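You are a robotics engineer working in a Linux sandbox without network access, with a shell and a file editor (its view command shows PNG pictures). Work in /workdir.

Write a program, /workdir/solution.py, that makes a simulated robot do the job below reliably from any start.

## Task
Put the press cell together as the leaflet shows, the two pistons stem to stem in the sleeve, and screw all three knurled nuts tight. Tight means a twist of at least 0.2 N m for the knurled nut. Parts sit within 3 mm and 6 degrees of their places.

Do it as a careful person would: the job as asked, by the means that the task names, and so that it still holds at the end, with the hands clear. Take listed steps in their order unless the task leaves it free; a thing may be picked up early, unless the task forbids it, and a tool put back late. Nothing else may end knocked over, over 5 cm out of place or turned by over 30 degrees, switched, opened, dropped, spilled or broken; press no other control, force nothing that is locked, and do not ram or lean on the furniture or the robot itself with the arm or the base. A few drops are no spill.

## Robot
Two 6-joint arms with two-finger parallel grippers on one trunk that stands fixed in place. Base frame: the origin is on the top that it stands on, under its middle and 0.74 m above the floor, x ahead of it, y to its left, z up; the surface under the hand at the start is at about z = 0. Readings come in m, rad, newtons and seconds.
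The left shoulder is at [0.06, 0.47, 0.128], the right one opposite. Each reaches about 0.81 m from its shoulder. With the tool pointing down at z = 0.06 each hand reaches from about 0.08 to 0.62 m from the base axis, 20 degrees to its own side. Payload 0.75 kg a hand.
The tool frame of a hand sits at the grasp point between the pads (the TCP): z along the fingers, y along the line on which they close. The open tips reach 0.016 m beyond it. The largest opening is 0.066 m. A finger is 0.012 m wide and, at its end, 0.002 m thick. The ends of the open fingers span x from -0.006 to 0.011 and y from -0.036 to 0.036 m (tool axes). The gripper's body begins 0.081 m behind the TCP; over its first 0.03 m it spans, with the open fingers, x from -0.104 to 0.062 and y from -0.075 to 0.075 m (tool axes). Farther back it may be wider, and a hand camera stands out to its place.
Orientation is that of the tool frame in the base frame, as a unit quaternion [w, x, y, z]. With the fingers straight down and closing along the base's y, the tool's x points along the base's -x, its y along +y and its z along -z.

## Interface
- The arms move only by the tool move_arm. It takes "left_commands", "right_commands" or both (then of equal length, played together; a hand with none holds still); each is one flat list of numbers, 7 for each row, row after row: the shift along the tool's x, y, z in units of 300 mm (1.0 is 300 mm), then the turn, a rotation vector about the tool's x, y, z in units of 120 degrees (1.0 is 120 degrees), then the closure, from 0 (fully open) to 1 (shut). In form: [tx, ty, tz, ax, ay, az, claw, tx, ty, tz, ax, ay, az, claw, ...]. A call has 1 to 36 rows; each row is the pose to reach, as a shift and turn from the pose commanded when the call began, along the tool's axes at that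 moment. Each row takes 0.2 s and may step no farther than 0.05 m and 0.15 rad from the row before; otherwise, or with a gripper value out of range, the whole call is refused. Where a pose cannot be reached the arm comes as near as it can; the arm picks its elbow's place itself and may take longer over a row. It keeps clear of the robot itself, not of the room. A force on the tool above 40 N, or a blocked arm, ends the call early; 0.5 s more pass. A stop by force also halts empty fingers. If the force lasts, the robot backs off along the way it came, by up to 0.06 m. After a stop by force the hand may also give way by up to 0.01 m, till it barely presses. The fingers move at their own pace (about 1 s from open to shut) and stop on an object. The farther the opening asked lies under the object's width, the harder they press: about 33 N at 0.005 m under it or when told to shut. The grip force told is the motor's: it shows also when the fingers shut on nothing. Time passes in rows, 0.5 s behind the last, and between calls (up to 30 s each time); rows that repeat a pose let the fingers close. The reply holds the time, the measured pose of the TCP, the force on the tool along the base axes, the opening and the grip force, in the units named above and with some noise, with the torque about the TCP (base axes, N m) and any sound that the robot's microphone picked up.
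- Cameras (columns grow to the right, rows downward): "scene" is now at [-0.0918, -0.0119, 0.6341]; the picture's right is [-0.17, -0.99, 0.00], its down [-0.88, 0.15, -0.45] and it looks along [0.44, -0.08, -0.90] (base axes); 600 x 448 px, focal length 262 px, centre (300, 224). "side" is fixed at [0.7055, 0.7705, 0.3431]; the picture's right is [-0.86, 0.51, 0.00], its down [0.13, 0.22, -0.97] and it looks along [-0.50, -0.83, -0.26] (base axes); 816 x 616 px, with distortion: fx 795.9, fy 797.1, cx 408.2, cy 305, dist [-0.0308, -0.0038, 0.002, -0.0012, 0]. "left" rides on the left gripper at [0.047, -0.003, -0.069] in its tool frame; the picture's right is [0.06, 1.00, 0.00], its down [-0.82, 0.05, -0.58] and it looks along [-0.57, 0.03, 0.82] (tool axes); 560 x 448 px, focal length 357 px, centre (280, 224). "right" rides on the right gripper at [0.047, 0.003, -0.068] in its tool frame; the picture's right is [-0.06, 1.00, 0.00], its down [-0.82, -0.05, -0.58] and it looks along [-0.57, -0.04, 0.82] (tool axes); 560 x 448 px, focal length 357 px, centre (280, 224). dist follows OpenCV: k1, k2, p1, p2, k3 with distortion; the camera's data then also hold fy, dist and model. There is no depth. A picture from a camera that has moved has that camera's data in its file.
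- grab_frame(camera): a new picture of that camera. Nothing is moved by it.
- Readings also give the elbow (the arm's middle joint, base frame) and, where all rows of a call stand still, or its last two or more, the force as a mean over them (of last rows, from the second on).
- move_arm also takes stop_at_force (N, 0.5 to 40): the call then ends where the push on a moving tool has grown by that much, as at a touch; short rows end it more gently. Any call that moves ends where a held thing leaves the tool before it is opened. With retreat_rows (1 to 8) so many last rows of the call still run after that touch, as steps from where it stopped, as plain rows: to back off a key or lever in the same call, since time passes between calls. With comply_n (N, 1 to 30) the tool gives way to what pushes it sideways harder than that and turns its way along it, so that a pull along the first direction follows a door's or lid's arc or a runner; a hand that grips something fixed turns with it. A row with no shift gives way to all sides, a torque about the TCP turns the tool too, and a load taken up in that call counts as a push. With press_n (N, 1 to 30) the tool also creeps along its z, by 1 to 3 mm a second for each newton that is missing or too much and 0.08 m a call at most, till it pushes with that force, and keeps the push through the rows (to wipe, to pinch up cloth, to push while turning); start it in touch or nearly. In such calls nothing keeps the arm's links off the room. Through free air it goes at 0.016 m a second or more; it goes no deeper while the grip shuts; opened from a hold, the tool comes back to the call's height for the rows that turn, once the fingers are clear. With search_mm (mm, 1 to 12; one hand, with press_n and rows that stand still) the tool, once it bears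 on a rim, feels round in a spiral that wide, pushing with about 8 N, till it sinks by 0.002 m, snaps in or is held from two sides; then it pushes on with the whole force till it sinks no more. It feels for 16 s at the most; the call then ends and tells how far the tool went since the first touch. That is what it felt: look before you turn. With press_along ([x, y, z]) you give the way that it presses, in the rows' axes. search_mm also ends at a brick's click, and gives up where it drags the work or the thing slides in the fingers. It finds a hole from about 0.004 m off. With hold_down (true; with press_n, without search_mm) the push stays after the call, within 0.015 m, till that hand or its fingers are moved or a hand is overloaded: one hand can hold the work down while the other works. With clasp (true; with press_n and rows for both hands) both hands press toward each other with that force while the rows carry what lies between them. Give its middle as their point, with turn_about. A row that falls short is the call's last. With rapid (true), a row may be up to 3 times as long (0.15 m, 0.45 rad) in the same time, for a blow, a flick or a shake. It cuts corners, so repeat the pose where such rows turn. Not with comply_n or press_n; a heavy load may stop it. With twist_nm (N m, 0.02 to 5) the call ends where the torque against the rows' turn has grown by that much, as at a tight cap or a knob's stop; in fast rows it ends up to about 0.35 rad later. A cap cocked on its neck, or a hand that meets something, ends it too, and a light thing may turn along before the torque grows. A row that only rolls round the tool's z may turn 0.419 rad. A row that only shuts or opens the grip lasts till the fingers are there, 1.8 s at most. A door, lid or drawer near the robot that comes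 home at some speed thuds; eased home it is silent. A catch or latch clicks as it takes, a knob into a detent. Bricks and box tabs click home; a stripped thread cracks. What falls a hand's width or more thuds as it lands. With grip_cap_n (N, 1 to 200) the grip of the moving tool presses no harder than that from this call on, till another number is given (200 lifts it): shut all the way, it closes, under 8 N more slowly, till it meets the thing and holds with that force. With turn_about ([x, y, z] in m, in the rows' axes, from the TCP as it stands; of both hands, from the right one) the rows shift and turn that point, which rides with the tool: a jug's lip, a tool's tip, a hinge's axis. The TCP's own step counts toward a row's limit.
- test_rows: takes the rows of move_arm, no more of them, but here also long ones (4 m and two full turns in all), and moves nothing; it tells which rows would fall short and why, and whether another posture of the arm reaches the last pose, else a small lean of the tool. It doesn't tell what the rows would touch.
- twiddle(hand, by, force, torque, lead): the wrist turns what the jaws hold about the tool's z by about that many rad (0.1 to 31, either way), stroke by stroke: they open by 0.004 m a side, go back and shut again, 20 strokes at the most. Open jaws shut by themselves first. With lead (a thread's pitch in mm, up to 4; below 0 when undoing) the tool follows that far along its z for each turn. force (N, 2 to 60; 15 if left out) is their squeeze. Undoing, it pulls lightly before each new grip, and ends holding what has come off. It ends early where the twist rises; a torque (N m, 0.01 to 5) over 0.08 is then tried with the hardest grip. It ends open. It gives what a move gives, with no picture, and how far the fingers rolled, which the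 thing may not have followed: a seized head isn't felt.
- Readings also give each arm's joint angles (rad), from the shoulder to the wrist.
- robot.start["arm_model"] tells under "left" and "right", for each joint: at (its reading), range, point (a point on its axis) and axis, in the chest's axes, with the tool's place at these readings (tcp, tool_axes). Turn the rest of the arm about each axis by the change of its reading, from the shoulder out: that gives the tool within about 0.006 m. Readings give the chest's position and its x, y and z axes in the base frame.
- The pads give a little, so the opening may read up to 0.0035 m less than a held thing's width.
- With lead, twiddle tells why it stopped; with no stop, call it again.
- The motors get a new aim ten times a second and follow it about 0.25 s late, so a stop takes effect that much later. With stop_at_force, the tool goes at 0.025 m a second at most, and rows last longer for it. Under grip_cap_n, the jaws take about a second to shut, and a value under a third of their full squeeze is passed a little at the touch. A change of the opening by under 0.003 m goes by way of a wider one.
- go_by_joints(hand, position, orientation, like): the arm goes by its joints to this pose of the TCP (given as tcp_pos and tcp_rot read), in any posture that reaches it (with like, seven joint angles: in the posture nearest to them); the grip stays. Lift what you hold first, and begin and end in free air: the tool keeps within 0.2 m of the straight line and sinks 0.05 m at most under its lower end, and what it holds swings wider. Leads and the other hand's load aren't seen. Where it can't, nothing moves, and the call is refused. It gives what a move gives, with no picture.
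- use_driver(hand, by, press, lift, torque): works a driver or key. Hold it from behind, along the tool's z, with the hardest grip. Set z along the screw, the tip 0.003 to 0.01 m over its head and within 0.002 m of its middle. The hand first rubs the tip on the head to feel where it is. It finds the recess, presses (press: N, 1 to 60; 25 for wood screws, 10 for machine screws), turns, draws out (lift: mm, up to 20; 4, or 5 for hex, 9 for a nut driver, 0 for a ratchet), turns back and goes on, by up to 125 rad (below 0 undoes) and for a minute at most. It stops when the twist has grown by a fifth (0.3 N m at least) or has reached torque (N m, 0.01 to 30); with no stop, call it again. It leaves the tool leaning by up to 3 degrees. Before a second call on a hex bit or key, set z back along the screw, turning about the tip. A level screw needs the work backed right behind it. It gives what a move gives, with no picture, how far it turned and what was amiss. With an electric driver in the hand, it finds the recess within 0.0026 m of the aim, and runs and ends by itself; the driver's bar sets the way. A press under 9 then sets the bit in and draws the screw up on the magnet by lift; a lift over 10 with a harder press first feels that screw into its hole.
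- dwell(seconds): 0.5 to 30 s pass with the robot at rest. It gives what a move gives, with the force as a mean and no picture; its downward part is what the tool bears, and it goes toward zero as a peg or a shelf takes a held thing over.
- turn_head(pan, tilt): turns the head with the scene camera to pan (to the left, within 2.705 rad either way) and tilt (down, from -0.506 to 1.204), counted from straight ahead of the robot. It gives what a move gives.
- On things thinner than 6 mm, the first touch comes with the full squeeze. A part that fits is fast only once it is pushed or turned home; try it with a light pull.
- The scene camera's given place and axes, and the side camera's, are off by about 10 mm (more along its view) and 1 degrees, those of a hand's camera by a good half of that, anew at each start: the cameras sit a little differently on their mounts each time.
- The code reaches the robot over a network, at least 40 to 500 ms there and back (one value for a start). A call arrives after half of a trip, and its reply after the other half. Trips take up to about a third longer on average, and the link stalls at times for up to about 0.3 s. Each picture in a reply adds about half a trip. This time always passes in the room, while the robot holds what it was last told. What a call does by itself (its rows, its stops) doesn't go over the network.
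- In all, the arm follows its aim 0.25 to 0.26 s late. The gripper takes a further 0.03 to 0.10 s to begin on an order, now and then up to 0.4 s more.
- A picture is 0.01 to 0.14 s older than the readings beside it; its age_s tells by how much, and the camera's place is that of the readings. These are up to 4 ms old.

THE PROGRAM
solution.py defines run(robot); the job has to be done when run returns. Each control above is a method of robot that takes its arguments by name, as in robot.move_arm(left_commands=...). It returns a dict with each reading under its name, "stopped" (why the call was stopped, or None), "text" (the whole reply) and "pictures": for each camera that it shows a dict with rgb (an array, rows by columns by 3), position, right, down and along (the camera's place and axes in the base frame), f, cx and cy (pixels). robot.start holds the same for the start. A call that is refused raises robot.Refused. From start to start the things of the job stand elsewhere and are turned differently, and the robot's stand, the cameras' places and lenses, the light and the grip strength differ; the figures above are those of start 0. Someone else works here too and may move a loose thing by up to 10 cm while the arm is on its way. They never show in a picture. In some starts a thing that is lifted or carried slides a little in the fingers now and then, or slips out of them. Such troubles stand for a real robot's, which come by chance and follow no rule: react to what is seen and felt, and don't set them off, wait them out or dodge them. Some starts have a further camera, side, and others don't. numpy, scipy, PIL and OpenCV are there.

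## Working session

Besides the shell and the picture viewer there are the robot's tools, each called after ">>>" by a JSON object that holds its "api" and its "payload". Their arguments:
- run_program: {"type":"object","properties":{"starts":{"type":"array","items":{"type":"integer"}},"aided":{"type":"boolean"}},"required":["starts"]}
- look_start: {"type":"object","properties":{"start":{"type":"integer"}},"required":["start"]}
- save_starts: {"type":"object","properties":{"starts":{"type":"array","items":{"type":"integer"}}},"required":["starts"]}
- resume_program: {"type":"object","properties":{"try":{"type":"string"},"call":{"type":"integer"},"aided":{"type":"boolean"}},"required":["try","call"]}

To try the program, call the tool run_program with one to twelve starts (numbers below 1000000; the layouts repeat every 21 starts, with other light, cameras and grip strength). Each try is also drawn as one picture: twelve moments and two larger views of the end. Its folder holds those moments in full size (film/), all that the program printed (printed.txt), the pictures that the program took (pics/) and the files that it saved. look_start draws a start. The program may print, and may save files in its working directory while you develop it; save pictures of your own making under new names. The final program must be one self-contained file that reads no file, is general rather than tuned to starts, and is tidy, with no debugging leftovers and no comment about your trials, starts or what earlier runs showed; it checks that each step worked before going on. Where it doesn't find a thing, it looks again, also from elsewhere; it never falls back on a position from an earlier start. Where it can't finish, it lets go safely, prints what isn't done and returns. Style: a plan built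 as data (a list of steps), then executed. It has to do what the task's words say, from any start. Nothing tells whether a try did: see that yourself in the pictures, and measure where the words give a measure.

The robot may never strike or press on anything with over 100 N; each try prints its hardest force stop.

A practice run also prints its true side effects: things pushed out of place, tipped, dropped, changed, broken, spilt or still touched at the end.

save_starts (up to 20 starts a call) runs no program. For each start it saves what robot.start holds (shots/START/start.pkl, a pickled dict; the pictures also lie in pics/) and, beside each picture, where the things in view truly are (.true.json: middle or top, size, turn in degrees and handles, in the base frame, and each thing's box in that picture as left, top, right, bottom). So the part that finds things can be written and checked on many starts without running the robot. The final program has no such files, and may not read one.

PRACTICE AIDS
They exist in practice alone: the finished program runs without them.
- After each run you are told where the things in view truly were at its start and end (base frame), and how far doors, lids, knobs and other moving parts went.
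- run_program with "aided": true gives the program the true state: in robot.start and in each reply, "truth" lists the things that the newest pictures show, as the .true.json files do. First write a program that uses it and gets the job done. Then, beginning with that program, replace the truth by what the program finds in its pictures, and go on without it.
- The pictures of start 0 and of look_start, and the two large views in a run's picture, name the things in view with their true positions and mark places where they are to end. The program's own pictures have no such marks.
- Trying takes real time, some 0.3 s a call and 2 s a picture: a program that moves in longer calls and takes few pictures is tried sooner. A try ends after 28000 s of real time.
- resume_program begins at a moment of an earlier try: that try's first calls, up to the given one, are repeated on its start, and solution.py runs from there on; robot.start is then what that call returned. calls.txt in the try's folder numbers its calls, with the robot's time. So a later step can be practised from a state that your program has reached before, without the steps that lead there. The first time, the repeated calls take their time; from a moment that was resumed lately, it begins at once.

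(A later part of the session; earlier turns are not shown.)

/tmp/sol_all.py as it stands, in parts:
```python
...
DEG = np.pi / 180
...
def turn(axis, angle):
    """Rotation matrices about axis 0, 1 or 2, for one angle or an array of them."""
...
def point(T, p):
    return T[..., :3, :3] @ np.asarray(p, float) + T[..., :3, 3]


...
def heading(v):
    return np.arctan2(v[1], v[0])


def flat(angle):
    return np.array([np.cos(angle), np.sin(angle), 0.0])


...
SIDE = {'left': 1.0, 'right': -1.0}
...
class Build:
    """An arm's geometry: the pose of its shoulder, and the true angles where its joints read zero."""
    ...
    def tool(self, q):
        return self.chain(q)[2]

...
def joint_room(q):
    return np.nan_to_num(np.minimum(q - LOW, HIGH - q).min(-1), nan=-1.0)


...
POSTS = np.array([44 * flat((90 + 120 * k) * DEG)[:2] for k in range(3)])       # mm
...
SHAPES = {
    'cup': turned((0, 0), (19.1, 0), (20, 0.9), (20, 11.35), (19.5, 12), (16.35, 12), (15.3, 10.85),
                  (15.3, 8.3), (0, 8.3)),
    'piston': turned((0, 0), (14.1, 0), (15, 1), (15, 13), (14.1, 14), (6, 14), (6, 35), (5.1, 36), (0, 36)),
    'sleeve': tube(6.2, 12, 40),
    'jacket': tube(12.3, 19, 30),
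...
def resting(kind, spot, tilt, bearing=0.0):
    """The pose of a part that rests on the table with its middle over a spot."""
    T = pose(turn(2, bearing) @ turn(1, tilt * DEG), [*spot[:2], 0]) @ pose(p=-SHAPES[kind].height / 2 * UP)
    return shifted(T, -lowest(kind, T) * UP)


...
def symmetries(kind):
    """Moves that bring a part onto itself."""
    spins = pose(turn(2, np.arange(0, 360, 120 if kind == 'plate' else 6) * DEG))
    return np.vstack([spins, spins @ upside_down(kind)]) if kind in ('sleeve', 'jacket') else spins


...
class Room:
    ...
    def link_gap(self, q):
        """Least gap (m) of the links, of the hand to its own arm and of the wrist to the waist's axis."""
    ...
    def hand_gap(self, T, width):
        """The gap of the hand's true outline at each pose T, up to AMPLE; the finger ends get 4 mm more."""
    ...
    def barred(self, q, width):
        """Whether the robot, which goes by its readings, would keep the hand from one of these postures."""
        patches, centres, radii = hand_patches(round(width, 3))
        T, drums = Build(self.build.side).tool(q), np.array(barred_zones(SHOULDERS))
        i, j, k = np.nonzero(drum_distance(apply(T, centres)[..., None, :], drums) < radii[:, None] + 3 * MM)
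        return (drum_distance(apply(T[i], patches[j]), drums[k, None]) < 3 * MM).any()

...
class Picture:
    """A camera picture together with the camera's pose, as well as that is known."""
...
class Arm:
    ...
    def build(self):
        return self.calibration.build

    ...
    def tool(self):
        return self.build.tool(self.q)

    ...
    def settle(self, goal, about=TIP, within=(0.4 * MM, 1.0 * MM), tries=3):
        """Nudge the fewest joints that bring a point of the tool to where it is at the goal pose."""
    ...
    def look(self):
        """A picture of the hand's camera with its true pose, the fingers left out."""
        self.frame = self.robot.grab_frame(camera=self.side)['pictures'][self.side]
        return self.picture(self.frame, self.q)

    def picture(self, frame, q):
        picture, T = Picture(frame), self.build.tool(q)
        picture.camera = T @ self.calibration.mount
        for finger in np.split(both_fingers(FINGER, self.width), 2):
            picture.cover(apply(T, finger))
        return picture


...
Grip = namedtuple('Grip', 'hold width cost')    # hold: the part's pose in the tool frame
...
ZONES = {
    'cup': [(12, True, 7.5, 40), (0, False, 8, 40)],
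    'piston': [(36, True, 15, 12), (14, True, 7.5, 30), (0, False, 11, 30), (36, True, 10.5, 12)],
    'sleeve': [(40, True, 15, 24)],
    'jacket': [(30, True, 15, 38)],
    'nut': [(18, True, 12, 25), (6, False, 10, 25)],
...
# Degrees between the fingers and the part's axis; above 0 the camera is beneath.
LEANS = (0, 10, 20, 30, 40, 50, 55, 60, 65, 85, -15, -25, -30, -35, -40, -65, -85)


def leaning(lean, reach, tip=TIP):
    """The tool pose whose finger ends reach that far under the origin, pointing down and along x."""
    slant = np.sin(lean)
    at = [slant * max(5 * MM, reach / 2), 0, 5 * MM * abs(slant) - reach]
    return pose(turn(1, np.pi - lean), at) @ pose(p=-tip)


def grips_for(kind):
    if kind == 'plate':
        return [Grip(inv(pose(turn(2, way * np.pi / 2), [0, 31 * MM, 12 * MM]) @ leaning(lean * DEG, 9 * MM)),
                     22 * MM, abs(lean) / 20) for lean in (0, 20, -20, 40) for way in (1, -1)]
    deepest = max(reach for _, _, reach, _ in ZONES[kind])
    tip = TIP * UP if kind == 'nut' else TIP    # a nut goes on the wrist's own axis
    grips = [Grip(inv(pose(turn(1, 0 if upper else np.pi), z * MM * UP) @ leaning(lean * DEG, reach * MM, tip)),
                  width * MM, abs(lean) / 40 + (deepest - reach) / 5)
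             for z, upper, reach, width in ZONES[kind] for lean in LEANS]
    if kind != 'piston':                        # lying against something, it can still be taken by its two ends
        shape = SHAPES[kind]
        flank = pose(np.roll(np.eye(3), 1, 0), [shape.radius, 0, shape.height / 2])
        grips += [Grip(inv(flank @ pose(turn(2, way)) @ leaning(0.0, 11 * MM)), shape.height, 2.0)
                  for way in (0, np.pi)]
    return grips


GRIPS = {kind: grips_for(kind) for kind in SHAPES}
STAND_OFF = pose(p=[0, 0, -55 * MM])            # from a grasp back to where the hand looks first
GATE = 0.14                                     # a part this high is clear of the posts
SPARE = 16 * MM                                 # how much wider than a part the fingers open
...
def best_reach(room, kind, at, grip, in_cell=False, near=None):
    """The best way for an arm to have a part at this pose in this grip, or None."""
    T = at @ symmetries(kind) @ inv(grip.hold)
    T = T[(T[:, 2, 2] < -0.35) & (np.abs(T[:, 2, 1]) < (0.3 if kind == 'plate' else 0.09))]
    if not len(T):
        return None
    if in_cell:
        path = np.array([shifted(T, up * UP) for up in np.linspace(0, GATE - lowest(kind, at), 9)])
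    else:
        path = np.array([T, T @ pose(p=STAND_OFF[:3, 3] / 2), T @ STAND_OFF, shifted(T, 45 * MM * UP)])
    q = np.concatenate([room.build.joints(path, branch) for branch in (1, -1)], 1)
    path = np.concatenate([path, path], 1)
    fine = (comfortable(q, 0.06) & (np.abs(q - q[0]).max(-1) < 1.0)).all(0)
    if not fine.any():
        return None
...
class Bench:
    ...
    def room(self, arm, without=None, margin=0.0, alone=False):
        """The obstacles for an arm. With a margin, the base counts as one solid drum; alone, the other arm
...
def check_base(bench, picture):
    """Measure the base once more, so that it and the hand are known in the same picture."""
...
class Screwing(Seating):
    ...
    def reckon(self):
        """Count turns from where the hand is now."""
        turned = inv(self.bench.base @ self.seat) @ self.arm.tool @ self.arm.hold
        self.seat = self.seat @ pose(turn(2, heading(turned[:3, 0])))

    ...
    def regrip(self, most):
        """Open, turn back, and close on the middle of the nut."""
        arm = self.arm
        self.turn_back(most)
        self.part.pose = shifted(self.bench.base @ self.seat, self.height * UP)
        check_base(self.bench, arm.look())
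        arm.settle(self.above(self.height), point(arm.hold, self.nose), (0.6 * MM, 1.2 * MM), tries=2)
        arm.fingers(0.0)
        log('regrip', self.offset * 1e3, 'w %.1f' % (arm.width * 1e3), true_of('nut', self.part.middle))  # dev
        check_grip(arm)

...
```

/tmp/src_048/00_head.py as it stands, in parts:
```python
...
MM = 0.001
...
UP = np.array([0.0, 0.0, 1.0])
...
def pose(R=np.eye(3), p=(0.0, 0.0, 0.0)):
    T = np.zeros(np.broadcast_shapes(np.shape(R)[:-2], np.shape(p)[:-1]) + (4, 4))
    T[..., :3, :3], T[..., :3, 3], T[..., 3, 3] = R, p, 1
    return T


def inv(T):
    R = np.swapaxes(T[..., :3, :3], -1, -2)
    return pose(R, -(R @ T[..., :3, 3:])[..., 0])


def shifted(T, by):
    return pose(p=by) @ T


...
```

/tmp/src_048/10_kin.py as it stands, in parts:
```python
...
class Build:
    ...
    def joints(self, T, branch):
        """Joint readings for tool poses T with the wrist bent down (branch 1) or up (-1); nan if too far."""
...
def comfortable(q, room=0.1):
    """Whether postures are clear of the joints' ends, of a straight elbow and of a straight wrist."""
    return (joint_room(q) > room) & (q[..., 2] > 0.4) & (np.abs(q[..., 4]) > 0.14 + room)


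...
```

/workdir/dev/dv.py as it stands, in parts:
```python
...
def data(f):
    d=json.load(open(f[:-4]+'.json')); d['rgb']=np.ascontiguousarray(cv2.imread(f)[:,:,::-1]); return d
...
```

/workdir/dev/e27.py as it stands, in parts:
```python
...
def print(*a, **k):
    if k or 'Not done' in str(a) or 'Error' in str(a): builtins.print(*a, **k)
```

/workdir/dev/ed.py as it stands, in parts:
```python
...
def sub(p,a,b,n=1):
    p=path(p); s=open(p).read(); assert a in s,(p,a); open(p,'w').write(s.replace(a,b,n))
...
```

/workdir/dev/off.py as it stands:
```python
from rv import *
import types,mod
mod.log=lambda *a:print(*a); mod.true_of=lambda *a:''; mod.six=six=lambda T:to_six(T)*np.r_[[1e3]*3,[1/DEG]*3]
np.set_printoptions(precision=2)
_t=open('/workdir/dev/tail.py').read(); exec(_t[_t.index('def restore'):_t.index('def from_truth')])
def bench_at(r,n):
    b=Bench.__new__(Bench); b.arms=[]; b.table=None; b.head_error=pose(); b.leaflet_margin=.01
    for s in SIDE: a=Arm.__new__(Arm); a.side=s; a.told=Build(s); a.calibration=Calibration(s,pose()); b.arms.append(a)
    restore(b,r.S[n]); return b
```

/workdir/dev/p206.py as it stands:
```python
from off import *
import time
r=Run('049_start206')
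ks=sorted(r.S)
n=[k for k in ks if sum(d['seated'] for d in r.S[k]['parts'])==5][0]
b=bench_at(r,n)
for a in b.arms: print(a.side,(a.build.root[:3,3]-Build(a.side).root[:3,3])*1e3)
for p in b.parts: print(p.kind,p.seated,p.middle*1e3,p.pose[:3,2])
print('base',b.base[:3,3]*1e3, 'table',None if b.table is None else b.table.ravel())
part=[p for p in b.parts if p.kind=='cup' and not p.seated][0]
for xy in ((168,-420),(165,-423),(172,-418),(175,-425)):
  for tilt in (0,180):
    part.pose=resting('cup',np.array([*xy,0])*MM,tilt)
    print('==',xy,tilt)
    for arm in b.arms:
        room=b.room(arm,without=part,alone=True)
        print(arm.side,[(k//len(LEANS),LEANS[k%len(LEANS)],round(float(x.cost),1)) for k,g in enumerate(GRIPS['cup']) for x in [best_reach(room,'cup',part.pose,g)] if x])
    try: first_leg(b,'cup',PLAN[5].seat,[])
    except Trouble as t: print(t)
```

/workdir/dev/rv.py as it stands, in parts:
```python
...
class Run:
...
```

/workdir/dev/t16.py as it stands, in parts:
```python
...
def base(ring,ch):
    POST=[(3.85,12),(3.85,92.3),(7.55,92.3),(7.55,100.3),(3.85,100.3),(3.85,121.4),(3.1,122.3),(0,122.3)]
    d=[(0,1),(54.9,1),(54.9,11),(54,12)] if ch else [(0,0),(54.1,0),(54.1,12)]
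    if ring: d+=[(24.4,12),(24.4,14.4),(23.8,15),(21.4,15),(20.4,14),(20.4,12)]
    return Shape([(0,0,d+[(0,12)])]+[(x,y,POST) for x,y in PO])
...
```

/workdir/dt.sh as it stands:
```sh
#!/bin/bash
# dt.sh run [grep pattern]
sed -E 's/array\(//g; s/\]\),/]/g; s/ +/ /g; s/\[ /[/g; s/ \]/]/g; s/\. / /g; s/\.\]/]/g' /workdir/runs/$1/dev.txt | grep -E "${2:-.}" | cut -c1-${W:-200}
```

View /workdir/v/a.png

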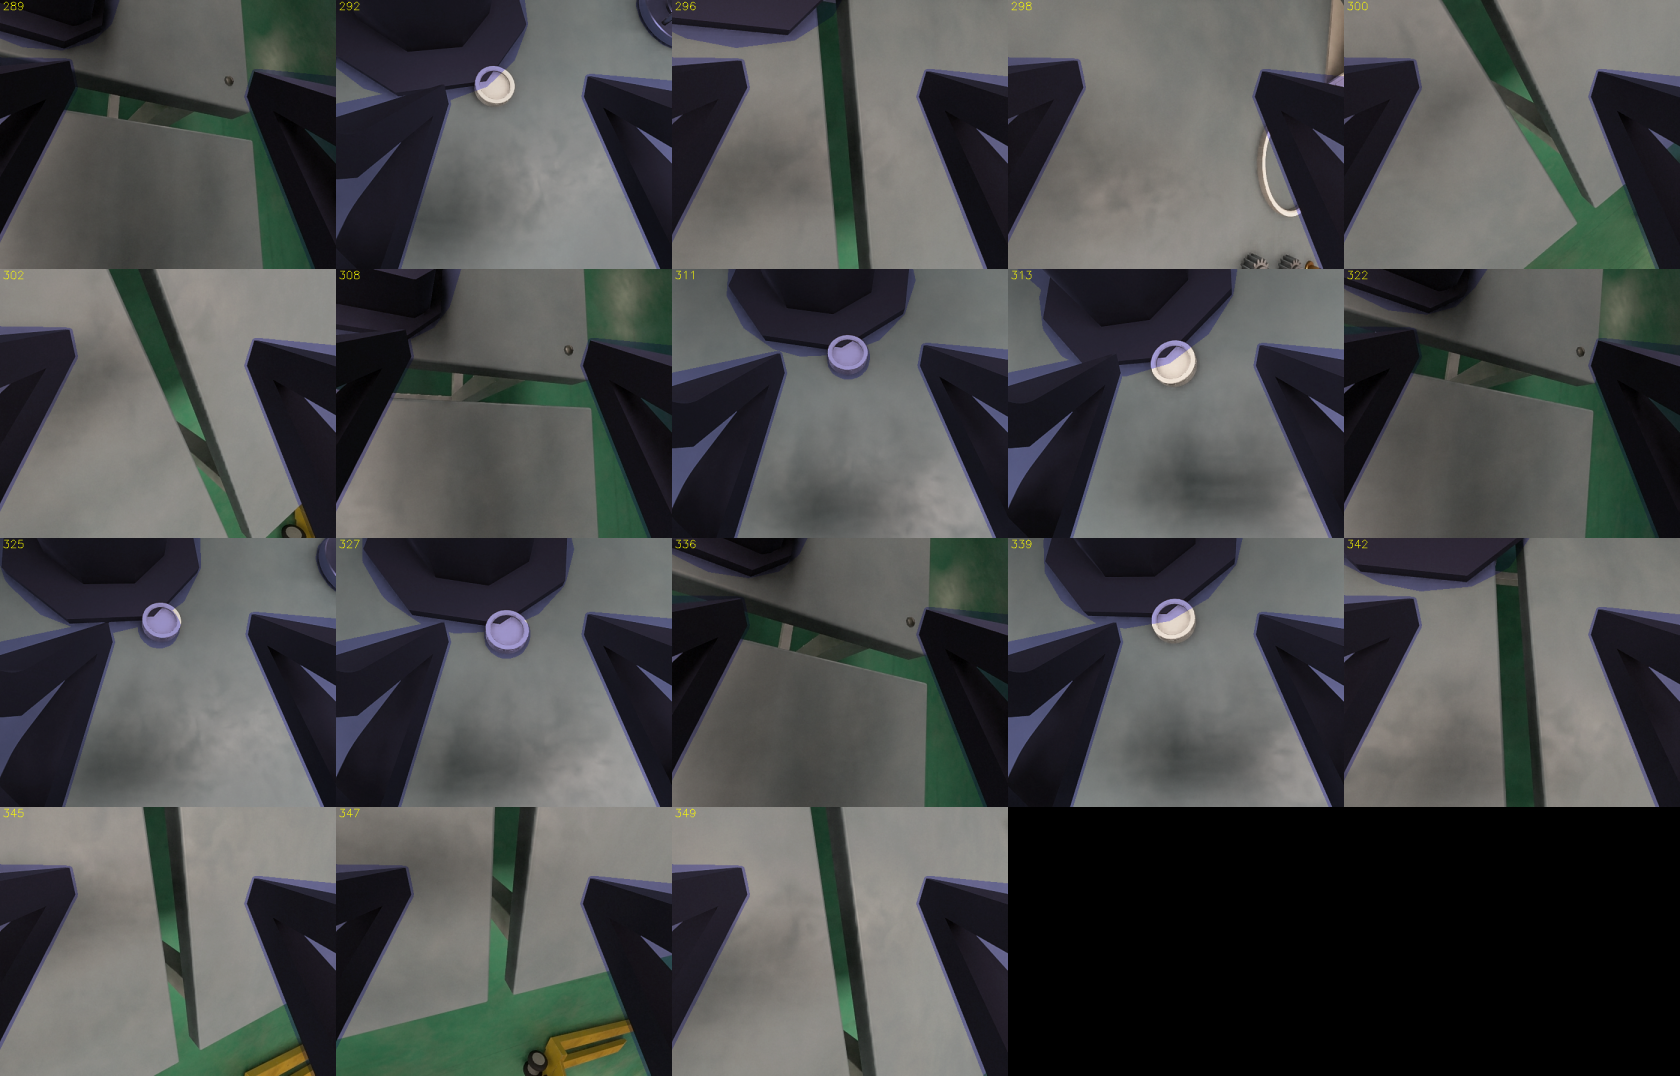

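```bash
cd /workdir/dev && sed -i 's/for xy in (.*):$/for xy in ((160,-420),(158,-421),(161,-425)):/' p206.py && cat >> p206.py <<'E'
part.pose=resting('cup',np.array([160,-420,0])*MM,0)
arm=b.arms[1]; room=b.room(arm,without=part,alone=True)
for k,g in enumerate(GRIPS['cup']):
    T=part.pose@symmetries('cup')@inv(g.hold); T=T[(T[:,2,2]<-.35)&(abs(T[:,2,1])<.09)]
    out=[]
    for t in T:
        path=np.array([t,t@pose(p=STAND_OFF[:3,3]/2),t@STAND_OFF,shifted(t,45*MM*UP)])
        g1=room.hand_gap(path,g.width+SPARE)*1e3
        for br in (1,-1):
            q=room.build.joints(path,br)
            if comfortable(q,.06).all(): out.append((round(float(min(g1.min(),room.link_gap(q).min()*1e3)),1),round(float(g1.min()),1),round(float(room.link_gap(q).min()*1e3),1),bool(room.barred(q,g.width+SPARE))))
    if out: print(k//len(LEANS),LEANS[k%len(LEANS)],sorted(out)[-3:])
E
timeout 500 python3 p206.py | tail -42; grep -h -i "foot\|cup" ../runs/048_start206/*.txt | head; cat ../src/00_head.py ../src/10_kin.py
```

```text
sleeve True [  87.46 -140.42   56.08] [0. 0. 1.]
nut False [372.26 -68.03   9.1 ] [-0. -0.  1.]
base [  87.45 -140.44    0.08] table [ 372.26  -68.03  324.    154.39  160.    470.     60.    470.    -32.5  -252.43   60.   -470.    160.   -470.  ]
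== (160, -420) 0
left []
right [(0, -15, 2.7), (0, -25, 2.7), (0, -30, 2.7), (0, -35, 2.7), (0, -40, 2.7)]
leg cup [ 160. -420.    6.] right grip 0 -30 cost 3.1 2.7 31.7 (array([ 283.28, -114.98,   20.  ]), array([-0.55, -0.84,  0.  ]))
== (160, -420) 180
left []
right [(1, -15, 2.9), (1, -25, 2.9), (1, -30, 2.9), (1, -35, 2.8), (1, -40, 2.8)]
leg cup [ 160. -420.    6.] right grip 1 -15 cost 3.1 2.8 0.0 None
== (158, -421) 0
left []
right [(0, -15, 2.8)]
leg cup [ 158. -421.    6.] right grip 0 -15 cost 3.0 3.0 62.6 (array([ 180., -300.,    0.]), array([0., 0., 1.]))
== (158, -421) 180
left []
right [(1, -15, 2.9)]
leg cup [ 158. -421.    6.] right grip 1 -15 cost 3.1 2.8 0.0 None
== (161, -425) 0
left []
right [(0, -15, 2.7), (0, -25, 2.7), (0, -30, 2.7), (0, -35, 2.7), (0, -40, 2.7)]
leg cup [ 161. -425.    6.] right grip 0 -30 cost 3.1 2.7 31.7 (array([ 283.28, -114.98,   20.  ]), array([-0.55, -0.84,  0.  ]))
== (161, -425) 180
left []
right [(1, -15, 2.9), (1, -25, 2.9), (1, -30, 2.9), (1, -35, 2.8), (1, -40, 2.8)]
leg cup [ 161. -425.    6.] right grip 1 -15 cost 3.1 2.8 0.0 None
0 0 [(6.8, 6.8, 19.9, True), (7.0, 7.0, 18.8, True), (7.4, 7.4, 18.6, True)]
0 10 [(0.4, 0.4, 10.1, True), (0.5, 0.5, 16.8, True), (0.8, 0.8, 12.6, True)]
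0 20 [(1.0, 1.0, 19.9, True), (1.7, 1.7, 16.1, True), (2.2, 2.2, 17.5, True)]
0 30 [(3.0, 3.0, 28.2, True), (3.0, 3.0, 28.7, True), (3.6, 3.6, 27.4, True)]
0 40 [(0.6, 0.6, 26.1, True), (1.7, 1.7, 25.8, True), (3.6, 3.6, 25.1, True)]
0 50 [(0.5, 0.5, 30.1, True), (0.6, 0.6, 17.7, True), (2.4, 2.4, 16.9, True)]
0 55 [(0.5, 0.5, 27.0, True), (1.8, 1.8, 12.5, True), (3.0, 3.0, 12.1, True)]
0 60 [(0.5, 0.5, 25.5, True), (1.2, 1.2, 7.9, True), (2.4, 2.4, 7.5, True)]
0 65 [(-2.2, -2.2, 23.6, True), (-2.2, -2.2, 24.3, True), (-2.2, -2.2, 24.3, True)]
0 -15 [(8.5, 8.5, 40.4, False), (8.5, 8.5, 40.4, False), (8.5, 8.5, 40.4, True)]
0 -25 [(8.5, 8.5, 40.4, False), (8.5, 8.5, 40.4, False), (8.5, 8.5, 40.4, True)]
0 -30 [(8.5, 8.5, 40.4, False), (8.5, 8.5, 40.4, False), (8.5, 8.5, 40.4, True)]
0 -35 [(8.5, 8.5, 40.4, False), (8.5, 8.5, 40.4, False), (8.5, 8.5, 40.4, True)]
0 -40 [(8.5, 8.5, 40.4, False), (8.5, 8.5, 40.4, False), (8.5, 8.5, 40.4, True)]
0 -65 [(-40.2, -40.2, 32.7, True), (-40.2, -40.2, 32.7, True), (-40.2, -40.2, 32.7, True)]
lower cup, open side up, in the ring
  the cup is not where it was seen last
  the cup stands the other way up than it seemed
lower piston, stem up, in the cup
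upper cup, open side down, on the piston
  no arm can bring a cup to its seat
  the cup stands the other way up than it seemed
  no arm can bring a cup to its seat
  the cup stands the other way up than it seemed
  no arm can bring a cup to its seat
"""Assemble the press cell as the leaflet shows and screw its three nuts tight."""
import functools
import itertools
import operator
from collections import Counter, namedtuple

import cv2
import numpy as np
from scipy.optimize import least_squares
from scipy.spatial.transform import Rotation

MM = 0.001
DEG = np.pi / 180
UP = np.array([0.0, 0.0, 1.0])
DICE = np.random.default_rng(0)
norm = np.linalg.norm


class Trouble(Exception):
    """A step did not work; the message tells what was seen or felt."""


# ---------------------------------------------------------------- poses

def turn(axis, angle):
    """Rotation matrices about axis 0, 1 or 2, for one angle or an array of them."""
    c, s = np.cos(angle), np.sin(angle)
    i, j = (axis + 1) % 3, (axis + 2) % 3
    R = np.zeros(np.shape(angle) + (3, 3))
    R[..., axis, axis] = 1
    R[..., i, i], R[..., i, j], R[..., j, i], R[..., j, j] = c, -s, s, c
    return R


def pose(R=np.eye(3), p=(0.0, 0.0, 0.0)):
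    T = np.zeros(np.broadcast_shapes(np.shape(R)[:-2], np.shape(p)[:-1]) + (4, 4))
    T[..., :3, :3], T[..., :3, 3], T[..., 3, 3] = R, p, 1
    return T


def inv(T):
    R = np.swapaxes(T[..., :3, :3], -1, -2)
    return pose(R, -(R @ T[..., :3, 3:])[..., 0])


def shifted(T, by):
    return pose(p=by) @ T


def apply(T, points):
    return points @ np.swapaxes(T[..., :3, :3], -1, -2) + T[..., None, :3, 3]


def point(T, p):
    return T[..., :3, :3] @ np.asarray(p, float) + T[..., :3, 3]


def rotvec(R):
    return Rotation.from_matrix(R).as_rotvec()


def rotmat(v):
    return Rotation.from_rotvec(v).as_matrix()


def to_six(T):
    return np.concatenate([T[..., :3, 3], rotvec(T[..., :3, :3])], -1)


def from_six(x):
    return pose(rotmat(x[..., 3:]), x[..., :3])


def rigid(T):
    """A pose freed of rounding errors."""
    return from_six(to_six(T))


def wrap(angle, period=2 * np.pi):
    return (angle + period / 2) % period - period / 2


def heading(v):
    return np.arctan2(v[1], v[0])


def flat(angle):
    return np.array([np.cos(angle), np.sin(angle), 0.0])


def levelled(T):
    """A pose set down flat on the table."""
    return pose(turn(2, heading(T[:3, 0])), T[:3, 3] * [1, 1, 0])


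def swing(a, b):
    """The smallest rotation that takes direction a to direction b."""
    axis = np.cross(a, b)
    return rotmat(axis / (norm(axis) + 1e-12) * np.arctan2(norm(axis), np.dot(a, b)))


# ---------------------------------------------------------------- the robot's build

SIDE = {'left': 1.0, 'right': -1.0}
UPPER_ARM, ELBOW_BEND, FOREARM, HAND = 0.30585, 0.19595, 0.3, 0.1997
LOW = np.array([-3.054, -1.815, 0.035, -3.054, -1.832, -3.054])
HIGH = np.array([3.054, 1.221, 3.106, 3.054, 2.199, 3.054])
WRIST_TO_TOOL = turn(1, np.pi / 2)
OPEN = 0.066
TIP = np.array([3.0, 0.0, 16.5]) * MM       # middle of the finger ends, tool frame
EYE = np.array([47.0, 0.0, -69.0]) * MM     # the hand's camera, roughly


class Build:
    """An arm's geometry: the pose of its shoulder, and the true angles where its joints read zero."""

    def __init__(self, side, root=None, zeros=np.zeros(6)):
        self.side, self.sign, self.zeros = side, -SIDE[side], zeros
        self.root = pose(p=[0.06, 0.47 * SIDE[side], 0.128]) if root is None else root

    def chain(self, q):
        """Points on the six joint axes, the axes and the tool pose, for joint readings q (..., 6)."""
        q, s = np.moveaxis(q + self.zeros, -1, 0), self.sign
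        waist = self.root[:3, :3] @ turn(2, s * q[0])
        fore = waist @ turn(1, q[1] + q[2] - np.pi / 2)
        rolled = fore @ turn(0, s * q[3])
        R = rolled @ turn(1, q[4]) @ turn(0, s * q[5]) @ WRIST_TO_TOOL
        elbow = self.root[:3, 3] + (waist @ turn(1, q[1] + ELBOW_BEND))[..., 2] * UPPER_ARM
        wrist = elbow + fore[..., 0] * FOREARM
        shoulder = np.broadcast_to(self.root[:3, 3], elbow.shape)
        points = np.stack([shoulder, shoulder, elbow, wrist, wrist, wrist], -2)
        axes = np.stack([s * waist[..., 2], waist[..., 1], waist[..., 1],
                         s * fore[..., 0], rolled[..., 1], s * R[..., 2]], -2)
        return points, axes, pose(R, wrist + R[..., 2] * HAND)

    def tool(self, q):
        return self.chain(q)[2]

    def joints(self, T, branch):
        """Joint readings for tool poses T with the wrist bent down (branch 1) or up (-1); nan if too far."""
        T, s = inv(self.root) @ T, self.sign
        w = T[..., :3, 3] - T[..., :3, 2] * HAND
        out, far = np.hypot(w[..., 0], w[..., 1]), norm(w, axis=-1)
        with np.errstate(invalid='ignore'):
            at_root = np.arccos((UPPER_ARM**2 + far**2 - FOREARM**2) / (2 * UPPER_ARM * far))
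            at_elbow = np.arccos((UPPER_ARM**2 + FOREARM**2 - far**2) / (2 * UPPER_ARM * FOREARM))
        waist = np.arctan2(w[..., 1], w[..., 0])
        lift = np.arctan2(out, w[..., 2]) - at_root - ELBOW_BEND
        bend = np.pi - at_elbow + ELBOW_BEND
        M = turn(1, np.pi / 2 - lift - bend) @ turn(2, -waist) @ T[..., :3, :3] @ WRIST_TO_TOOL.T
        return np.stack([s * waist, lift, bend,
                         s * np.arctan2(branch * M[..., 1, 0], -branch * M[..., 2, 0]),
                         branch * np.arccos(np.clip(M[..., 0, 0], -1, 1)),
                         s * np.arctan2(branch * M[..., 0, 1], branch * M[..., 0, 2])], -1) - self.zeros

    def joints_near(self, T, q):
        """The joint readings for T that lie nearest to q."""
        steps = wrap(np.array([self.joints(T, branch) for branch in (1, -1)]) - q)
        step = steps[np.argmin(norm(steps, axis=1))]
        bend = q[4] + step[4] + self.zeros[4]
        if abs(bend) < 0.03:                # straight wrist: only the sum of the two rolls counts
            step[3:] = 0, step[4] + bend * (np.cos(step[3]) - 1), wrap(step[3] + step[5])
        return q + step

    def weight_torques(self, q):
        """The torques (N m) that the arm's own weight puts on its joints."""
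        points, axes, T = self.chain(q)
        root, elbow, wrist = points[..., 0, :], points[..., 2, :], points[..., 3, :]
        masses = [(0.8, root + 0.7 * (elbow - root), 2), (0.85, elbow + 0.62 * (wrist - elbow), 3),
                  (0.25, point(T, [0, 0, -0.13]), 5), (0.6, point(T, [-0.025, 0, -0.09]), 6)]
        return sum((np.cross(at[..., None, :] - points, -9.81 * kg * UP) * axes).sum(-1)
                   * (np.arange(6) < joints) for kg, at, joints in masses)


def joint_room(q):
    return np.nan_to_num(np.minimum(q - LOW, HIGH - q).min(-1), nan=-1.0)


def comfortable(q, room=0.1):
    """Whether postures are clear of the joints' ends, of a straight elbow and of a straight wrist."""
    return (joint_room(q) > room) & (q[..., 2] > 0.4) & (np.abs(q[..., 4]) > 0.14 + room)


def skin(sections, gap=6.0):
    """Points on a body given by rectangular sections (x0, x1, y0, y1, mm behind the finger ends)."""
    def span(a, b, length):
        return np.linspace(a, b, int(np.ceil(length / gap)) + 1)

    sections, points = np.array(sections, float), []
    for a, b in zip(sections, sections[1:]):
        for x0, x1, y0, y1, back in span(a, b, np.abs(b - a).max()):
            points += [(x, y, -back) for x in span(x0, x1, x1 - x0) for y in span(y0, y1, y1 - y0)
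                       if x in (x0, x1) or y in (y0, y1) or back == sections[0, 4]]
    return np.unique(points, axis=0) * MM + TIP * UP


FINGER = skin([(-2, 8, 0, 2, 0), (-20, 20, 5, 24.5, 50), (-27, 27, 7, 26, 66), (-20, 20, 8, 26.5, 90)], 5.0)
PALM = np.vstack([
    skin([(-17, 19, -75, 75, 91), (-17, 19, -75, 75, 115)], 7.0),                       # rail
    skin([(-32, 32, -60, 60, 108), (-32, 32, -60, 60, 115)], 8.0),                      # back plate
    skin([(-39, -24, -15, 15, 103), (-39, -24, -15, 15, 120)]),                         # motor
    skin([(-104, -39, -24, 24, 113), (-116, -39, -24, 24, 140), (-80, -39, -24, 24, 156)], 8.0),
    skin([(17, 40, -3, 3, 99), (17, 40, -3, 3, 105)]),                                  # camera stalk
    skin([(52, 56, -9, 9, 90), (39, 62, -9, 9, 100), (48, 52, -9, 9, 111)])])           # camera
HAND_BALLS = np.array([                                                                 # x, y, z, radius
    (0, -60, -87, 27), (0, 60, -87, 27), (0, -25, -87, 36), (0, 25, -87, 36), (50, 0, -84, 16),
    (-88, 0, -117, 36), (-45, 0, -110, 30), (-8, 0, -125, 36), (-8, 0, -160, 42)]) * MM
FINGER_BALLS = np.array([(3, 3, 8, 11), (2, 8, -10, 17), (0, 14, -32, 25), (0, 17, -55, 31)]) * MM


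def both_fingers(finger, width):
    one = finger + np.eye(finger.shape[1])[1] * width / 2
    return np.vstack([one, one * (1 - 2 * np.eye(finger.shape[1])[1])])


@functools.lru_cache
def hand_patches(width):
    """The hand's outline in small patches of points, with the centre and radius of each patch."""
    points = np.vstack([PALM, both_fingers(FINGER, width)])
    cell = np.unique(points // (22 * MM), axis=0, return_inverse=True)[1].ravel()
    patches = np.array([np.resize(points[cell == k], (np.bincount(cell).max(), 3)) for k in range(cell.max() + 1)])
    centres = (patches.min(1) + patches.max(1)) / 2
    return patches, centres, norm(patches - centres[:, None], axis=2).max(1)
```

```bash
cd /workdir; cat tw.py; python3 tw.py 047 2>&1 | tail -40; python3 tw.py 049; cat runs/048_start212/printed.txt; W=170 ./dt.sh 049_start212 'friction|twist|TIGHT|regrip|base moved' | tail -60
```

```text
import sys,re,glob,json
for d in sorted(sum([glob.glob('/workdir/runs/'+a+'*') for a in sys.argv[1:]],[])):
    s='';on=False;by=None
    g=[json.loads(l) for l in open(d+'/log.jsonl') if '"regrip", "fingers"' in l]; g=[max(l['left_gripper_force'],l['right_gripper_force']) for l in g]; g=sorted(g)[-len(g)//4] if g else 0
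    for l in open(d+'/dev.txt'):
        y=re.findall(r', (-?\d+)\.0\)',l)
        if 'torque grew' in l: on=True; s=''
        if ' base 0' in l and y: by=int(y[0])
        if not on: continue
        if 'stroke' in l: s+=' h'+re.search(r' h (\S+)',l)[1]
        if 'regrip' in l and y: s+=' |%d/%d|'%((int(y[0])-by)%360,by)
        if 'friction' in l: s+=' f'+l.split()[-1][1:]
        if '] twist' in l: s+=' %d'%(100*float(l.split()[-1]))
        if 'seated' in l and len(y)>1: print(d.split('/')[-1],'F%.0f'%g,s,'|%d/%s|'%((int(y[0])-int(y[1]))%360,y[1])); on=False
047_start108 F25  h0.0 f.030 |358/-55| 22 22 17 18 28 28 |356/-55|
047_start108 F25  h0.0 f.030 |49/-57| 17 14 21 31 25 |43/-57|
047_start108 F25  h0.0 f.030 |191/-57| 18 17 21 35 24 |189/-61|
047_start109 F31  h0.0 f.030 |214/-18| 16 25 31 |208/-19|
047_start109 F31  h0.0 f.030 |292/-21| 27 30 |284/-21|
047_start109 F31  h0.0 f.030 |238/-21| 19 26 17 26 |238/-24|
047_start110 F33  h0.0 f.030 |85/-110| 28 21 10 21 31 |84/-110|
047_start110 F33  h0.0 f.030 |213/-109| 26 35 |204/-109|
047_start110 F33  h0.0 f.035 |340/-109| 18 32 22 21 27 |338/-109|
047_start111 F33  h0.0 f.045 |308/100| 19 25 30 |302/100|
047_start111 F33  h0.0 f.030 |60/99| 30 28 |57/99|
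047_start111 F33  h0.0 f.030 |177/99| 20 37 32 |170/99|
047_start112 F28  h0.0 f.030 |304/-77| 28 26 |302/-77|
047_start112 F28  h0.0 f.030 |103/-78| 28 22 16 21 32 |102/-78|
047_start112 F28  h0.0 f.030 |169/-78| 33 40 |163/-78|
047_start113 F24  h0.0 f.030 |25/-76| 13 24 14 17 28 |23/-76|
047_start113 F24  h0.0 f.030 |12/-77| 24 22 16 21 32 |10/-77|
047_start113 F24  h0.0 f.041 |14/-77| 23 27 22 10 15 22 |7/-77| 24 |7/-77|
047_start114 F26  h0.0 f.030 |270/48| 27 22 16 7 16 24 |266/48|
047_start114 F26  h0.0 f.030 |233/47| 17 22 14 11 23 23 |232/47| 15 4 15 22 15 18 |231/47| 27 |231/47|
047_start114 F26  h0.0 f.030 |144/47| 24 17 14 20 27 |143/47|
047_start115 F28  h0.0 f.050 |56/-46| 14 22 23 17 16 24 |50/-46| 23 |50/-46|
047_start115 F28  h0.0 f.030 |178/-48| 19 26 26 |175/-48|
047_start115 F28  h0.0 f.030 |116/-49| 21 31 26 |106/-49|
047_start116 F33  h0.0 f.030 |146/165| 31 25 |143/165|
047_start116 F33  h0.0 f.030 |286/162| 28 31 |285/162|
047_start116 F33  h0.0 f.040 |73/166| 18 28 33 |69/166|
047_start117 F33  h0.0 f.030 |69/-90| 30 33 |63/-90|
047_start117 F33  h0.0 f.030 |112/-94| 15 24 31 |105/-94|
047_start117 F33  h0.0 f.030 |185/-93| 27 32 |179/-93|
047_start118 F24  h0.0 f.030 |39/-169| 24 25 |35/-170|
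047_start118 F24  h0.0 f.030 |247/-171| 18 14 10 19 19 13 |246/-171| 10 26 30 |243/-171|
047_start118 F24  h0.0 f.035 |165/-172| 18 15 13 16 27 24 |163/-172|
047_start122 F33  h0.0 f.030 |277/90| 37 28 |276/90|
047_start122 F33  h0.0 f.030 |71/91| 19 26 27 |66/91|
047_start122 F33  h0.0 f.030 |319/91| 19 15 25 34 |313/91|
049_start206 F33  h0.0 f.030 |80/91| 30 32 |78/91|
049_start206 F33  h0.0 f.030 |264/89| 23 16 11 18 31 20 |263/89| 21 34 |262/89|
049_start206 F33  h0.0 f.030 |238/89| 31 17 19 24 |237/86|
049_start212 F23  h0.0 f.030 |135/117| 28 32 |132/114|
049_start212 F23  h0.0 f.030 |186/116| 17 11 4 14 16 16 |185/116| 8 20 28 26 |183/114|
049_start212 F23  h0.0 f.030 |169/111| 13 13 13 22 15 11 |168/111| 8 14 17 6 16 27 |167/111| 20 13 13 10 24 |166/111|
lower cup, open side up, in the ring
lower piston, stem up, in the cup
sleeve over the stem
jacket over the sleeve
upper piston, stem down, in the sleeve
upper cup, open side down, on the piston
top plate over the three posts
nut 1 screwed tight
  a move of the right arm was refused: row 1 steps farther than a row can; nothing moved
nut 2 screwed tight
nut 3 screwed tight
[331 736s] regrip [-0.2 -0.9 5.4] w 24.3 ([164., -20., 127] 0, 4.0)
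[339 754s] regrip [0.1 -0.1 3.9] w 24.3 ([164., -20., 126] 0, 37.0)
[345 768s] regrip [0.1 0 3.6] w 24.3 ([164., -20., 125] 0, 71.0)
[351 786s] regrip [0.2 0 2] w 24.6 ([164., -20., 124] 0, 105.0)
[360 804s] friction 0.030
[366 813s] regrip [0.5 -0.4 0.4] w 24.0 ([164., -20., 123] 0, -108.0)
[367 814s] twist 0.28
[368 815s] twist 0.32
[371 819s] TIGHT 0.28
[373 822s] base moved 0.76 693 [-1.7 0.3 -0 -0 -0 -2.5]
[402 886s] regrip [0.3 -0.4 7.3] w 24.3 ([120., -84., 129] 0, -13.0)
[409 903s] regrip [0.7 0.3 6.9] w 24.6 ([120., -84., 128] 0, 21.0)
[417 920s] regrip [0.6 -0.2 5.1] w 24.3 ([120., -84., 127] 0, 55.0)
[423 935s] regrip [0.6 -0.3 4.8] w 24.3 ([120., -84., 126] 0, 89.0)
[431 953s] regrip [0.2 -0.5 1.8] w 24.3 ([120., -84., 125] 0, 123.0)
[439 972s] regrip [0.8 -0.1 1] w 24.6 ([120., -84., 124] 0, 158.0)
[448 989s] friction 0.030
[453 995s] regrip [0.2 -0.1 1.2] w 24.3 ([119., -84., 123] 0, -58.0)
[454 996s] twist 0.17
[455 997s] twist 0.11
[456 998s] twist 0.04
[457 999s] twist 0.14
[458 1000s] twist 0.16
[459 1001s] twist 0.16
[465 1011s] regrip [0.2 0.3 0.8] w 24.3 ([119., -84., 123] 0, -59.0)
[466 1012s] twist 0.08
[467 1013s] twist 0.20
[468 1014s] twist 0.28
[469 1014s] twist 0.26
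[472 1019s] TIGHT 0.26
[474 1021s] base moved 0.76 939 [-1.6 0.5 -0.1 -0 -0 -2.2]
[521 1119s] base moved 0.70 649 [0.2 -1.3 0.4 0 0 -1.3]
[523 1126s] regrip [0.2 -0.5 7.1] w 24.3 ([193., -92., 129] 0, -30.0)
[530 1143s] regrip [0.1 -0.5 6.1] w 24.3 ([193., -92., 128] 0, 4.0)
[538 1163s] regrip [0.1 -0.3 4.1] w 24.0 ([193., -93., 127] 0, 38.0)
[544 1181s] regrip [0.3 -0.2 4.6] w 24.0 ([193., -93., 126] 0, 72.0)
[552 1200s] regrip [0.3 0.2 1.5] w 24.3 ([193., -93., 125] 0, 106.0)
[560 1218s] regrip [-0.3 -0.5 1.4] w 24.3 ([193., -94., 124] 0, 141.0)
[569 1234s] friction 0.030
[576 1243s] regrip [0.2 0.7 -0.2] w 24.0 ([193., -94., 123] 0, -80.0)
[577 1244s] twist 0.13
[578 1245s] twist 0.13
[579 1246s] twist 0.13
[580 1247s] twist 0.22
[581 1248s] twist 0.15
[582 1249s] twist 0.11
[587 1256s] regrip [0.3 0.4 -0.6] w 24.3 ([193., -94., 123] 0, -81.0)
[588 1257s] twist 0.08
[589 1258s] twist 0.14
[590 1259s] twist 0.17
[591 1260s] twist 0.06
[592 1260s] twist 0.16
[593 1262s] twist 0.27
[598 1268s] regrip [-0.1 -0.3 0.9] w 24.3 ([193., -94., 123] 0, -82.0)
[599 1269s] twist 0.20
[600 1270s] twist 0.13
[601 1271s] twist 0.13
[602 1272s] twist 0.10
[603 1273s] twist 0.24
[606 1277s] TIGHT 0.24
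```

```bash
cd /workdir/dev && ls ../runs/048_start212/pics | grep png | awk -F_ '$1>=370 && $1<=490' | tr '\n' ' '; cat > r212.py <<'E'
from off import *
import sys
r=Run('049_start212')
ks=sorted(r.S)
n=[k for k in ks if sum(d['seated'] for d in r.S[k]['parts'])==7][0]
b=bench_at(r,n); b.parts=[p for p in b.parts if p.seated]
told={}
for k in sorted(r.F):
    s=r.F[k].split('_')[-1][:-4]
    if s in SIDE and s not in told and k in r.S and k>20:
        q=r.S[k]['arms'][s=='right']['q']; told[s]=(inv(Build(s).tool(q))@Picture(data(r.F[k])).camera)
def pic(b,f):
    s=f.split('_')[-1][:-4]; fr=data(f); arm=b.arms[s=='right']
    T=Picture(fr).camera@inv(told[s])
    qs=[arm.told.joints(T,br) for br in (1,-1)]
    qs=[q for q in qs if np.isfinite(q).all() and joint_room(q).min()>-.01]
    q=min(qs,key=lambda q:abs(q[3]))
    arm.width=.035
    arm.q=q
    return arm,arm.picture(fr,q)
for f in sorted(glob.glob('/workdir/runs/048_start212/pics/*.png')):
    k=int(os.path.basename(f).split('_')[0])
    if k<int(sys.argv[1]) or k>int(sys.argv[2]) or 'scene' in f or 'side' in f: continue
    arm,p=pic(b,f)
    print('##',os.path.basename(f),'q',arm.q, 'tool',arm.tool[:3,3]*1e3)
    try: check_base(b,p)
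    except Trouble as t: print(t)
    print('   => heading %.1f'%(heading(b.base[:3,0])/DEG), b.base[:3,3]*1e3, 'stud', point(b.base,[*POSTS[0]*MM,0])*1e3)
E
timeout 550 python3 r212.py 370 490 | cut -c1-170
```

```text
372_right.png 380_right.png 387_right.png 404_right.png 418_right.png 431_right.png 439_scene.png 445_left.png 450_left.png 466_left.png 480_left.png ## 372_right.png q [ 1.37  0.39  1.33 -0.07  1.41 -2.83] tool [159.18 -19.96 140.44]
    base 0.60 791 [-0.15  0.3  -0.54 -0.01 -0.01 -0.38] [157.15 -63.1   -0.56] 
   => heading -3.3 [157.15 -63.1   -0.56] stud [159.72 -19.17  -0.54]
## 380_right.png q [ 1.37  0.39  1.33 -0.07  1.41 -2.83] tool [158.64 -19.5  139.95]
    base 0.56 804 [-0.91  0.12 -0.01 -0.   -0.03 -0.98] [156.24 -62.98  -0.58] 
    base moved 0.62 787 [-1.66 -0.62 -1.01  0.    0.09 -1.23]
   => heading -4.6 [155.46 -63.62  -1.01] stud [158.96 -19.76  -1.01]
## 387_right.png q [ 1.38  0.4   1.33 -0.07  1.41 -2.82] tool [159.17 -19.44 138.4 ]
    base 0.63 806 [ 0.18 -0.05  0.05 -0.02  0.06 -0.08] [155.64 -63.67  -0.95] 
   => heading -4.7 [155.64 -63.67  -0.95] stud [159.21 -19.81  -0.98]
## 404_right.png q [ 1.37  0.4   1.33 -0.07  1.4  -0.07] tool [162.09 -19.52 137.63]
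    base 0.30 383 [ 1.19 -0.71  0.98  0.05 -0.14  0.43] [156.83 -64.37   0.03] 
    base moved 0.53 360 [ 2.6   0.28 -0.19 -0.01  0.01  0.44]
   => heading -4.2 [158.25 -63.6   -0.19] stud [161.48 -19.72  -0.2 ]
## 418_right.png q [ 1.37  0.4   1.33 -0.07  1.41 -0.28] tool [160.91 -18.55 137.83]
    base 0.54 381 [-0.22  0.36  0.09 -0.06  0.06 -0.06] [158.04 -63.24  -0.1 ] 
   => heading -4.3 [158.04 -63.24  -0.1 ] stud [161.31 -19.36  -0.17]
## 431_right.png q [ 1.37  0.4   1.33 -0.07  1.41 -0.49] tool [160.31 -19.73 136.96]
    base 0.25 410 [-0.8  -1.1   0.07  0.11 -0.09 -0.12] [157.23 -64.33  -0.04] 
    base moved 0.54 476 [ -7.55   2.97  -0.15   0.01   0.01 -10.96]
   => heading -15.2 [150.73 -59.72  -0.15] stud [162.29 -17.26  -0.14]
## 445_left.png q [ 1.36  0.54  1.08 -0.04  1.56 -0.01] tool [159.26 -19.35 138.11]
    base 0.55 788 [-1.84  0.4  -0.13 -0.08 -0.09 -0.25] [148.88 -59.32  -0.28] 
    base moved 0.59 782 [-2.24  0.03 -0.15 -0.05  0.04 -0.38]
   => heading -15.6 [148.58 -59.1   -0.15] stud [160.41 -16.73  -0.19]
## 450_left.png q [ 1.35  0.54  1.1  -0.04  1.55  2.88] tool [161.24 -16.94 132.09]
    base 0.52 435 [ 0.73 -0.27  0.32  0.01  0.07 -0.15] [149.31 -59.38   0.17] 
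   => heading -15.8 [149.31 -59.38   0.17] stud [161.26 -17.03   0.13]
## 466_left.png q [ 1.35  0.53  1.1  -0.03  1.55  2.87] tool [160.88 -16.42 140.01]
    base 0.47 406 [-0.04 -0.04  0.16 -0.01 -0.06 -0.07] [149.26 -59.42   0.33] 
   => heading -15.8 [149.26 -59.42   0.33] stud [161.26 -17.09   0.29]
## 480_left.png q [ 1.35  0.53  1.11 -0.03  1.54  2.88] tool [161.32 -15.49 138.14]
    base 0.48 408 [ 0.06  0.13 -0.11 -0.02 -0.01  0.04] [149.32 -59.29   0.22] 
   => heading -15.8 [149.32 -59.29   0.22] stud [161.29 -16.95   0.17]
```

```bash
cd /workdir/dev && cat ed.py mod.py && python3 - <<'E'
from ed import *
sub('85',"""        check_base(self.bench, arm.look())
        arm.settle(""","""        check_base(self.bench, arm.look())
        self.reckon()
        arm.settle(""")
sub('65',"""-35, -40, -65, -85)
""","""-35, -40, -65, -85)
MAKESHIFT = 10                                  # the least cost of a grip that is too loose for seating a part
""")
sub('65',"""    grips = [Grip(inv(pose(turn(1, 0 if upper else np.pi), z * MM * UP) @ leaning(lean * DEG, reach * MM, tip)),
                  width * MM, abs(lean) / 40 + (deepest - reach) / 5)
             for z, upper, reach, width in ZONES[kind] for lean in LEANS]
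""","""    zones = [(pose(turn(1, 0 if upper else np.pi), z * MM * UP), *sizes) for z, upper, *sizes in ZONES[kind]]
    grips = [Grip(inv(end @ leaning(lean * DEG, reach * MM, tip)), width * MM, abs(lean) / 40 + (deepest - reach) / 5)
             for end, reach, width in zones for lean in LEANS]
""")
sub('65',"""                  for way in (0, np.pi)]
    return grips
""","""                  for way in (0, np.pi)]
    for (end, reach, width), lean in itertools.product(zones[:3], (30, -25)):
        for short in (5, 7 + width / 8):        # out of a corner, it is fetched by a grip short of its middle
            tool = end @ shifted(leaning(lean * DEG, reach * MM), [-np.sign(lean) * short * MM, 0, 0])
            grips.append(Grip(inv(tool), width * MM, MAKESHIFT + short))
    return grips
""")
sub('65',"""    if not len(T):
        return None
    if in_cell:""","""    if not len(T) or (in_cell and grip.cost >= MAKESHIFT):
        return None
    if in_cell:""")
E
cat > cover.py <<'E'
from off import *
import time
r=Run('049_start206')
ks=sorted(r.S)
n=[k for k in ks if sum(d['seated'] for d in r.S[k]['parts'])==5][0]
b=bench_at(r,n); b.parts=[]; b.base=pose(p=[.35,.1,0])
for where,c,R,angs in (('Rfoot',b.arms[1].build.root[:3,3]*[1,1,0],.099,(0,30,60,90,120)),('Lfoot',b.arms[0].build.root[:3,3]*[1,1,0],.099,(0,-30,-60,-90,-120)),('mast',np.zeros(3),.05,(0,45,-90,135))):
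  for kind,tilt in (('cup',0),('piston',0),('sleeve',0),('jacket',0),('nut',0),('nut',180),('piston',112.2),('sleeve',90)):
    s=''
    for a in angs:
        at=resting(kind,c+(R+SHAPES[kind].radius)*flat(a*DEG),tilt,a*DEG+np.pi/2)
        best=min([g.cost for arm in b.arms for g in GRIPS[kind] if best_reach(b.room(arm,alone=True),kind,at,g)],default=np.inf)
        s+=' %5.1f'%best
    print(where,kind,tilt,s,flush=True)
E
timeout 550 python3 cover.py
```

```text
import glob
def path(p): return glob.glob(f'/workdir/src/{p}*.py')[0]
def sub(p,a,b,n=1):
    p=path(p); s=open(p).read(); assert a in s,(p,a); open(p,'w').write(s.replace(a,b,n))
def between(p,a,b,new):
    p=path(p); s=open(p).read(); i=s.index(a); j=s.index(b,i) if b else len(s); open(p,'w').write(s[:i]+new+s[j:])
def add(p,new): open(path(p),'a').write(new)
import os; os.environ["OMP_NUM_THREADS"]=os.environ["OPENBLAS_NUM_THREADS"]="1"
import glob
_src=''.join(open(f).read() for f in sorted(glob.glob('/workdir/src/[0-9]*.py')))
open('/tmp/sol_all.py','w').write(_src)
exec(compile(_src,'/tmp/sol_all.py','exec'))
np.set_printoptions(suppress=True,linewidth=200,precision=4)
Rfoot cup 0    0.5   0.5   0.5   0.5   0.8
Rfoot piston 0   18.5  18.5  18.5  18.5  18.5
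Rfoot sleeve 0    inf   inf   inf   inf   inf
Rfoot jacket 0   15.0  15.0  15.0  15.0  15.0
Rfoot nut 0   20.1  20.1  20.1  20.1  20.1
Rfoot nut 180   20.1  20.1  20.1  20.1  20.1
Rfoot piston 112.2    inf   inf   inf   inf   inf
Rfoot sleeve 90    inf   inf   inf   inf   inf
Lfoot cup 0   15.0  15.0  15.0  15.0  15.0
Lfoot piston 0   18.5  18.5  18.5  20.8  20.8
Lfoot sleeve 0    inf   inf   inf   inf   inf
Lfoot jacket 0   15.0  15.0  15.0  15.0  15.0
Lfoot nut 0   20.1  20.1  20.1  20.1  20.1
Lfoot nut 180   20.1  20.1  20.1  20.1  20.1
Lfoot piston 112.2    inf   inf   inf   inf   inf
Lfoot sleeve 90    inf   inf   inf   inf   inf
mast cup 0    0.5   0.5   0.5   inf
mast piston 0    0.4   0.4  15.0   inf
mast sleeve 0    0.4   0.4  20.0   inf
mast jacket 0    0.4   0.4   0.4   inf
mast nut 0    0.4   0.4  20.1   inf
mast nut 180    1.0   1.1  20.1   inf
mast piston 112.2    inf   inf   inf   inf
mast sleeve 90    2.0   2.0   2.0   inf
```

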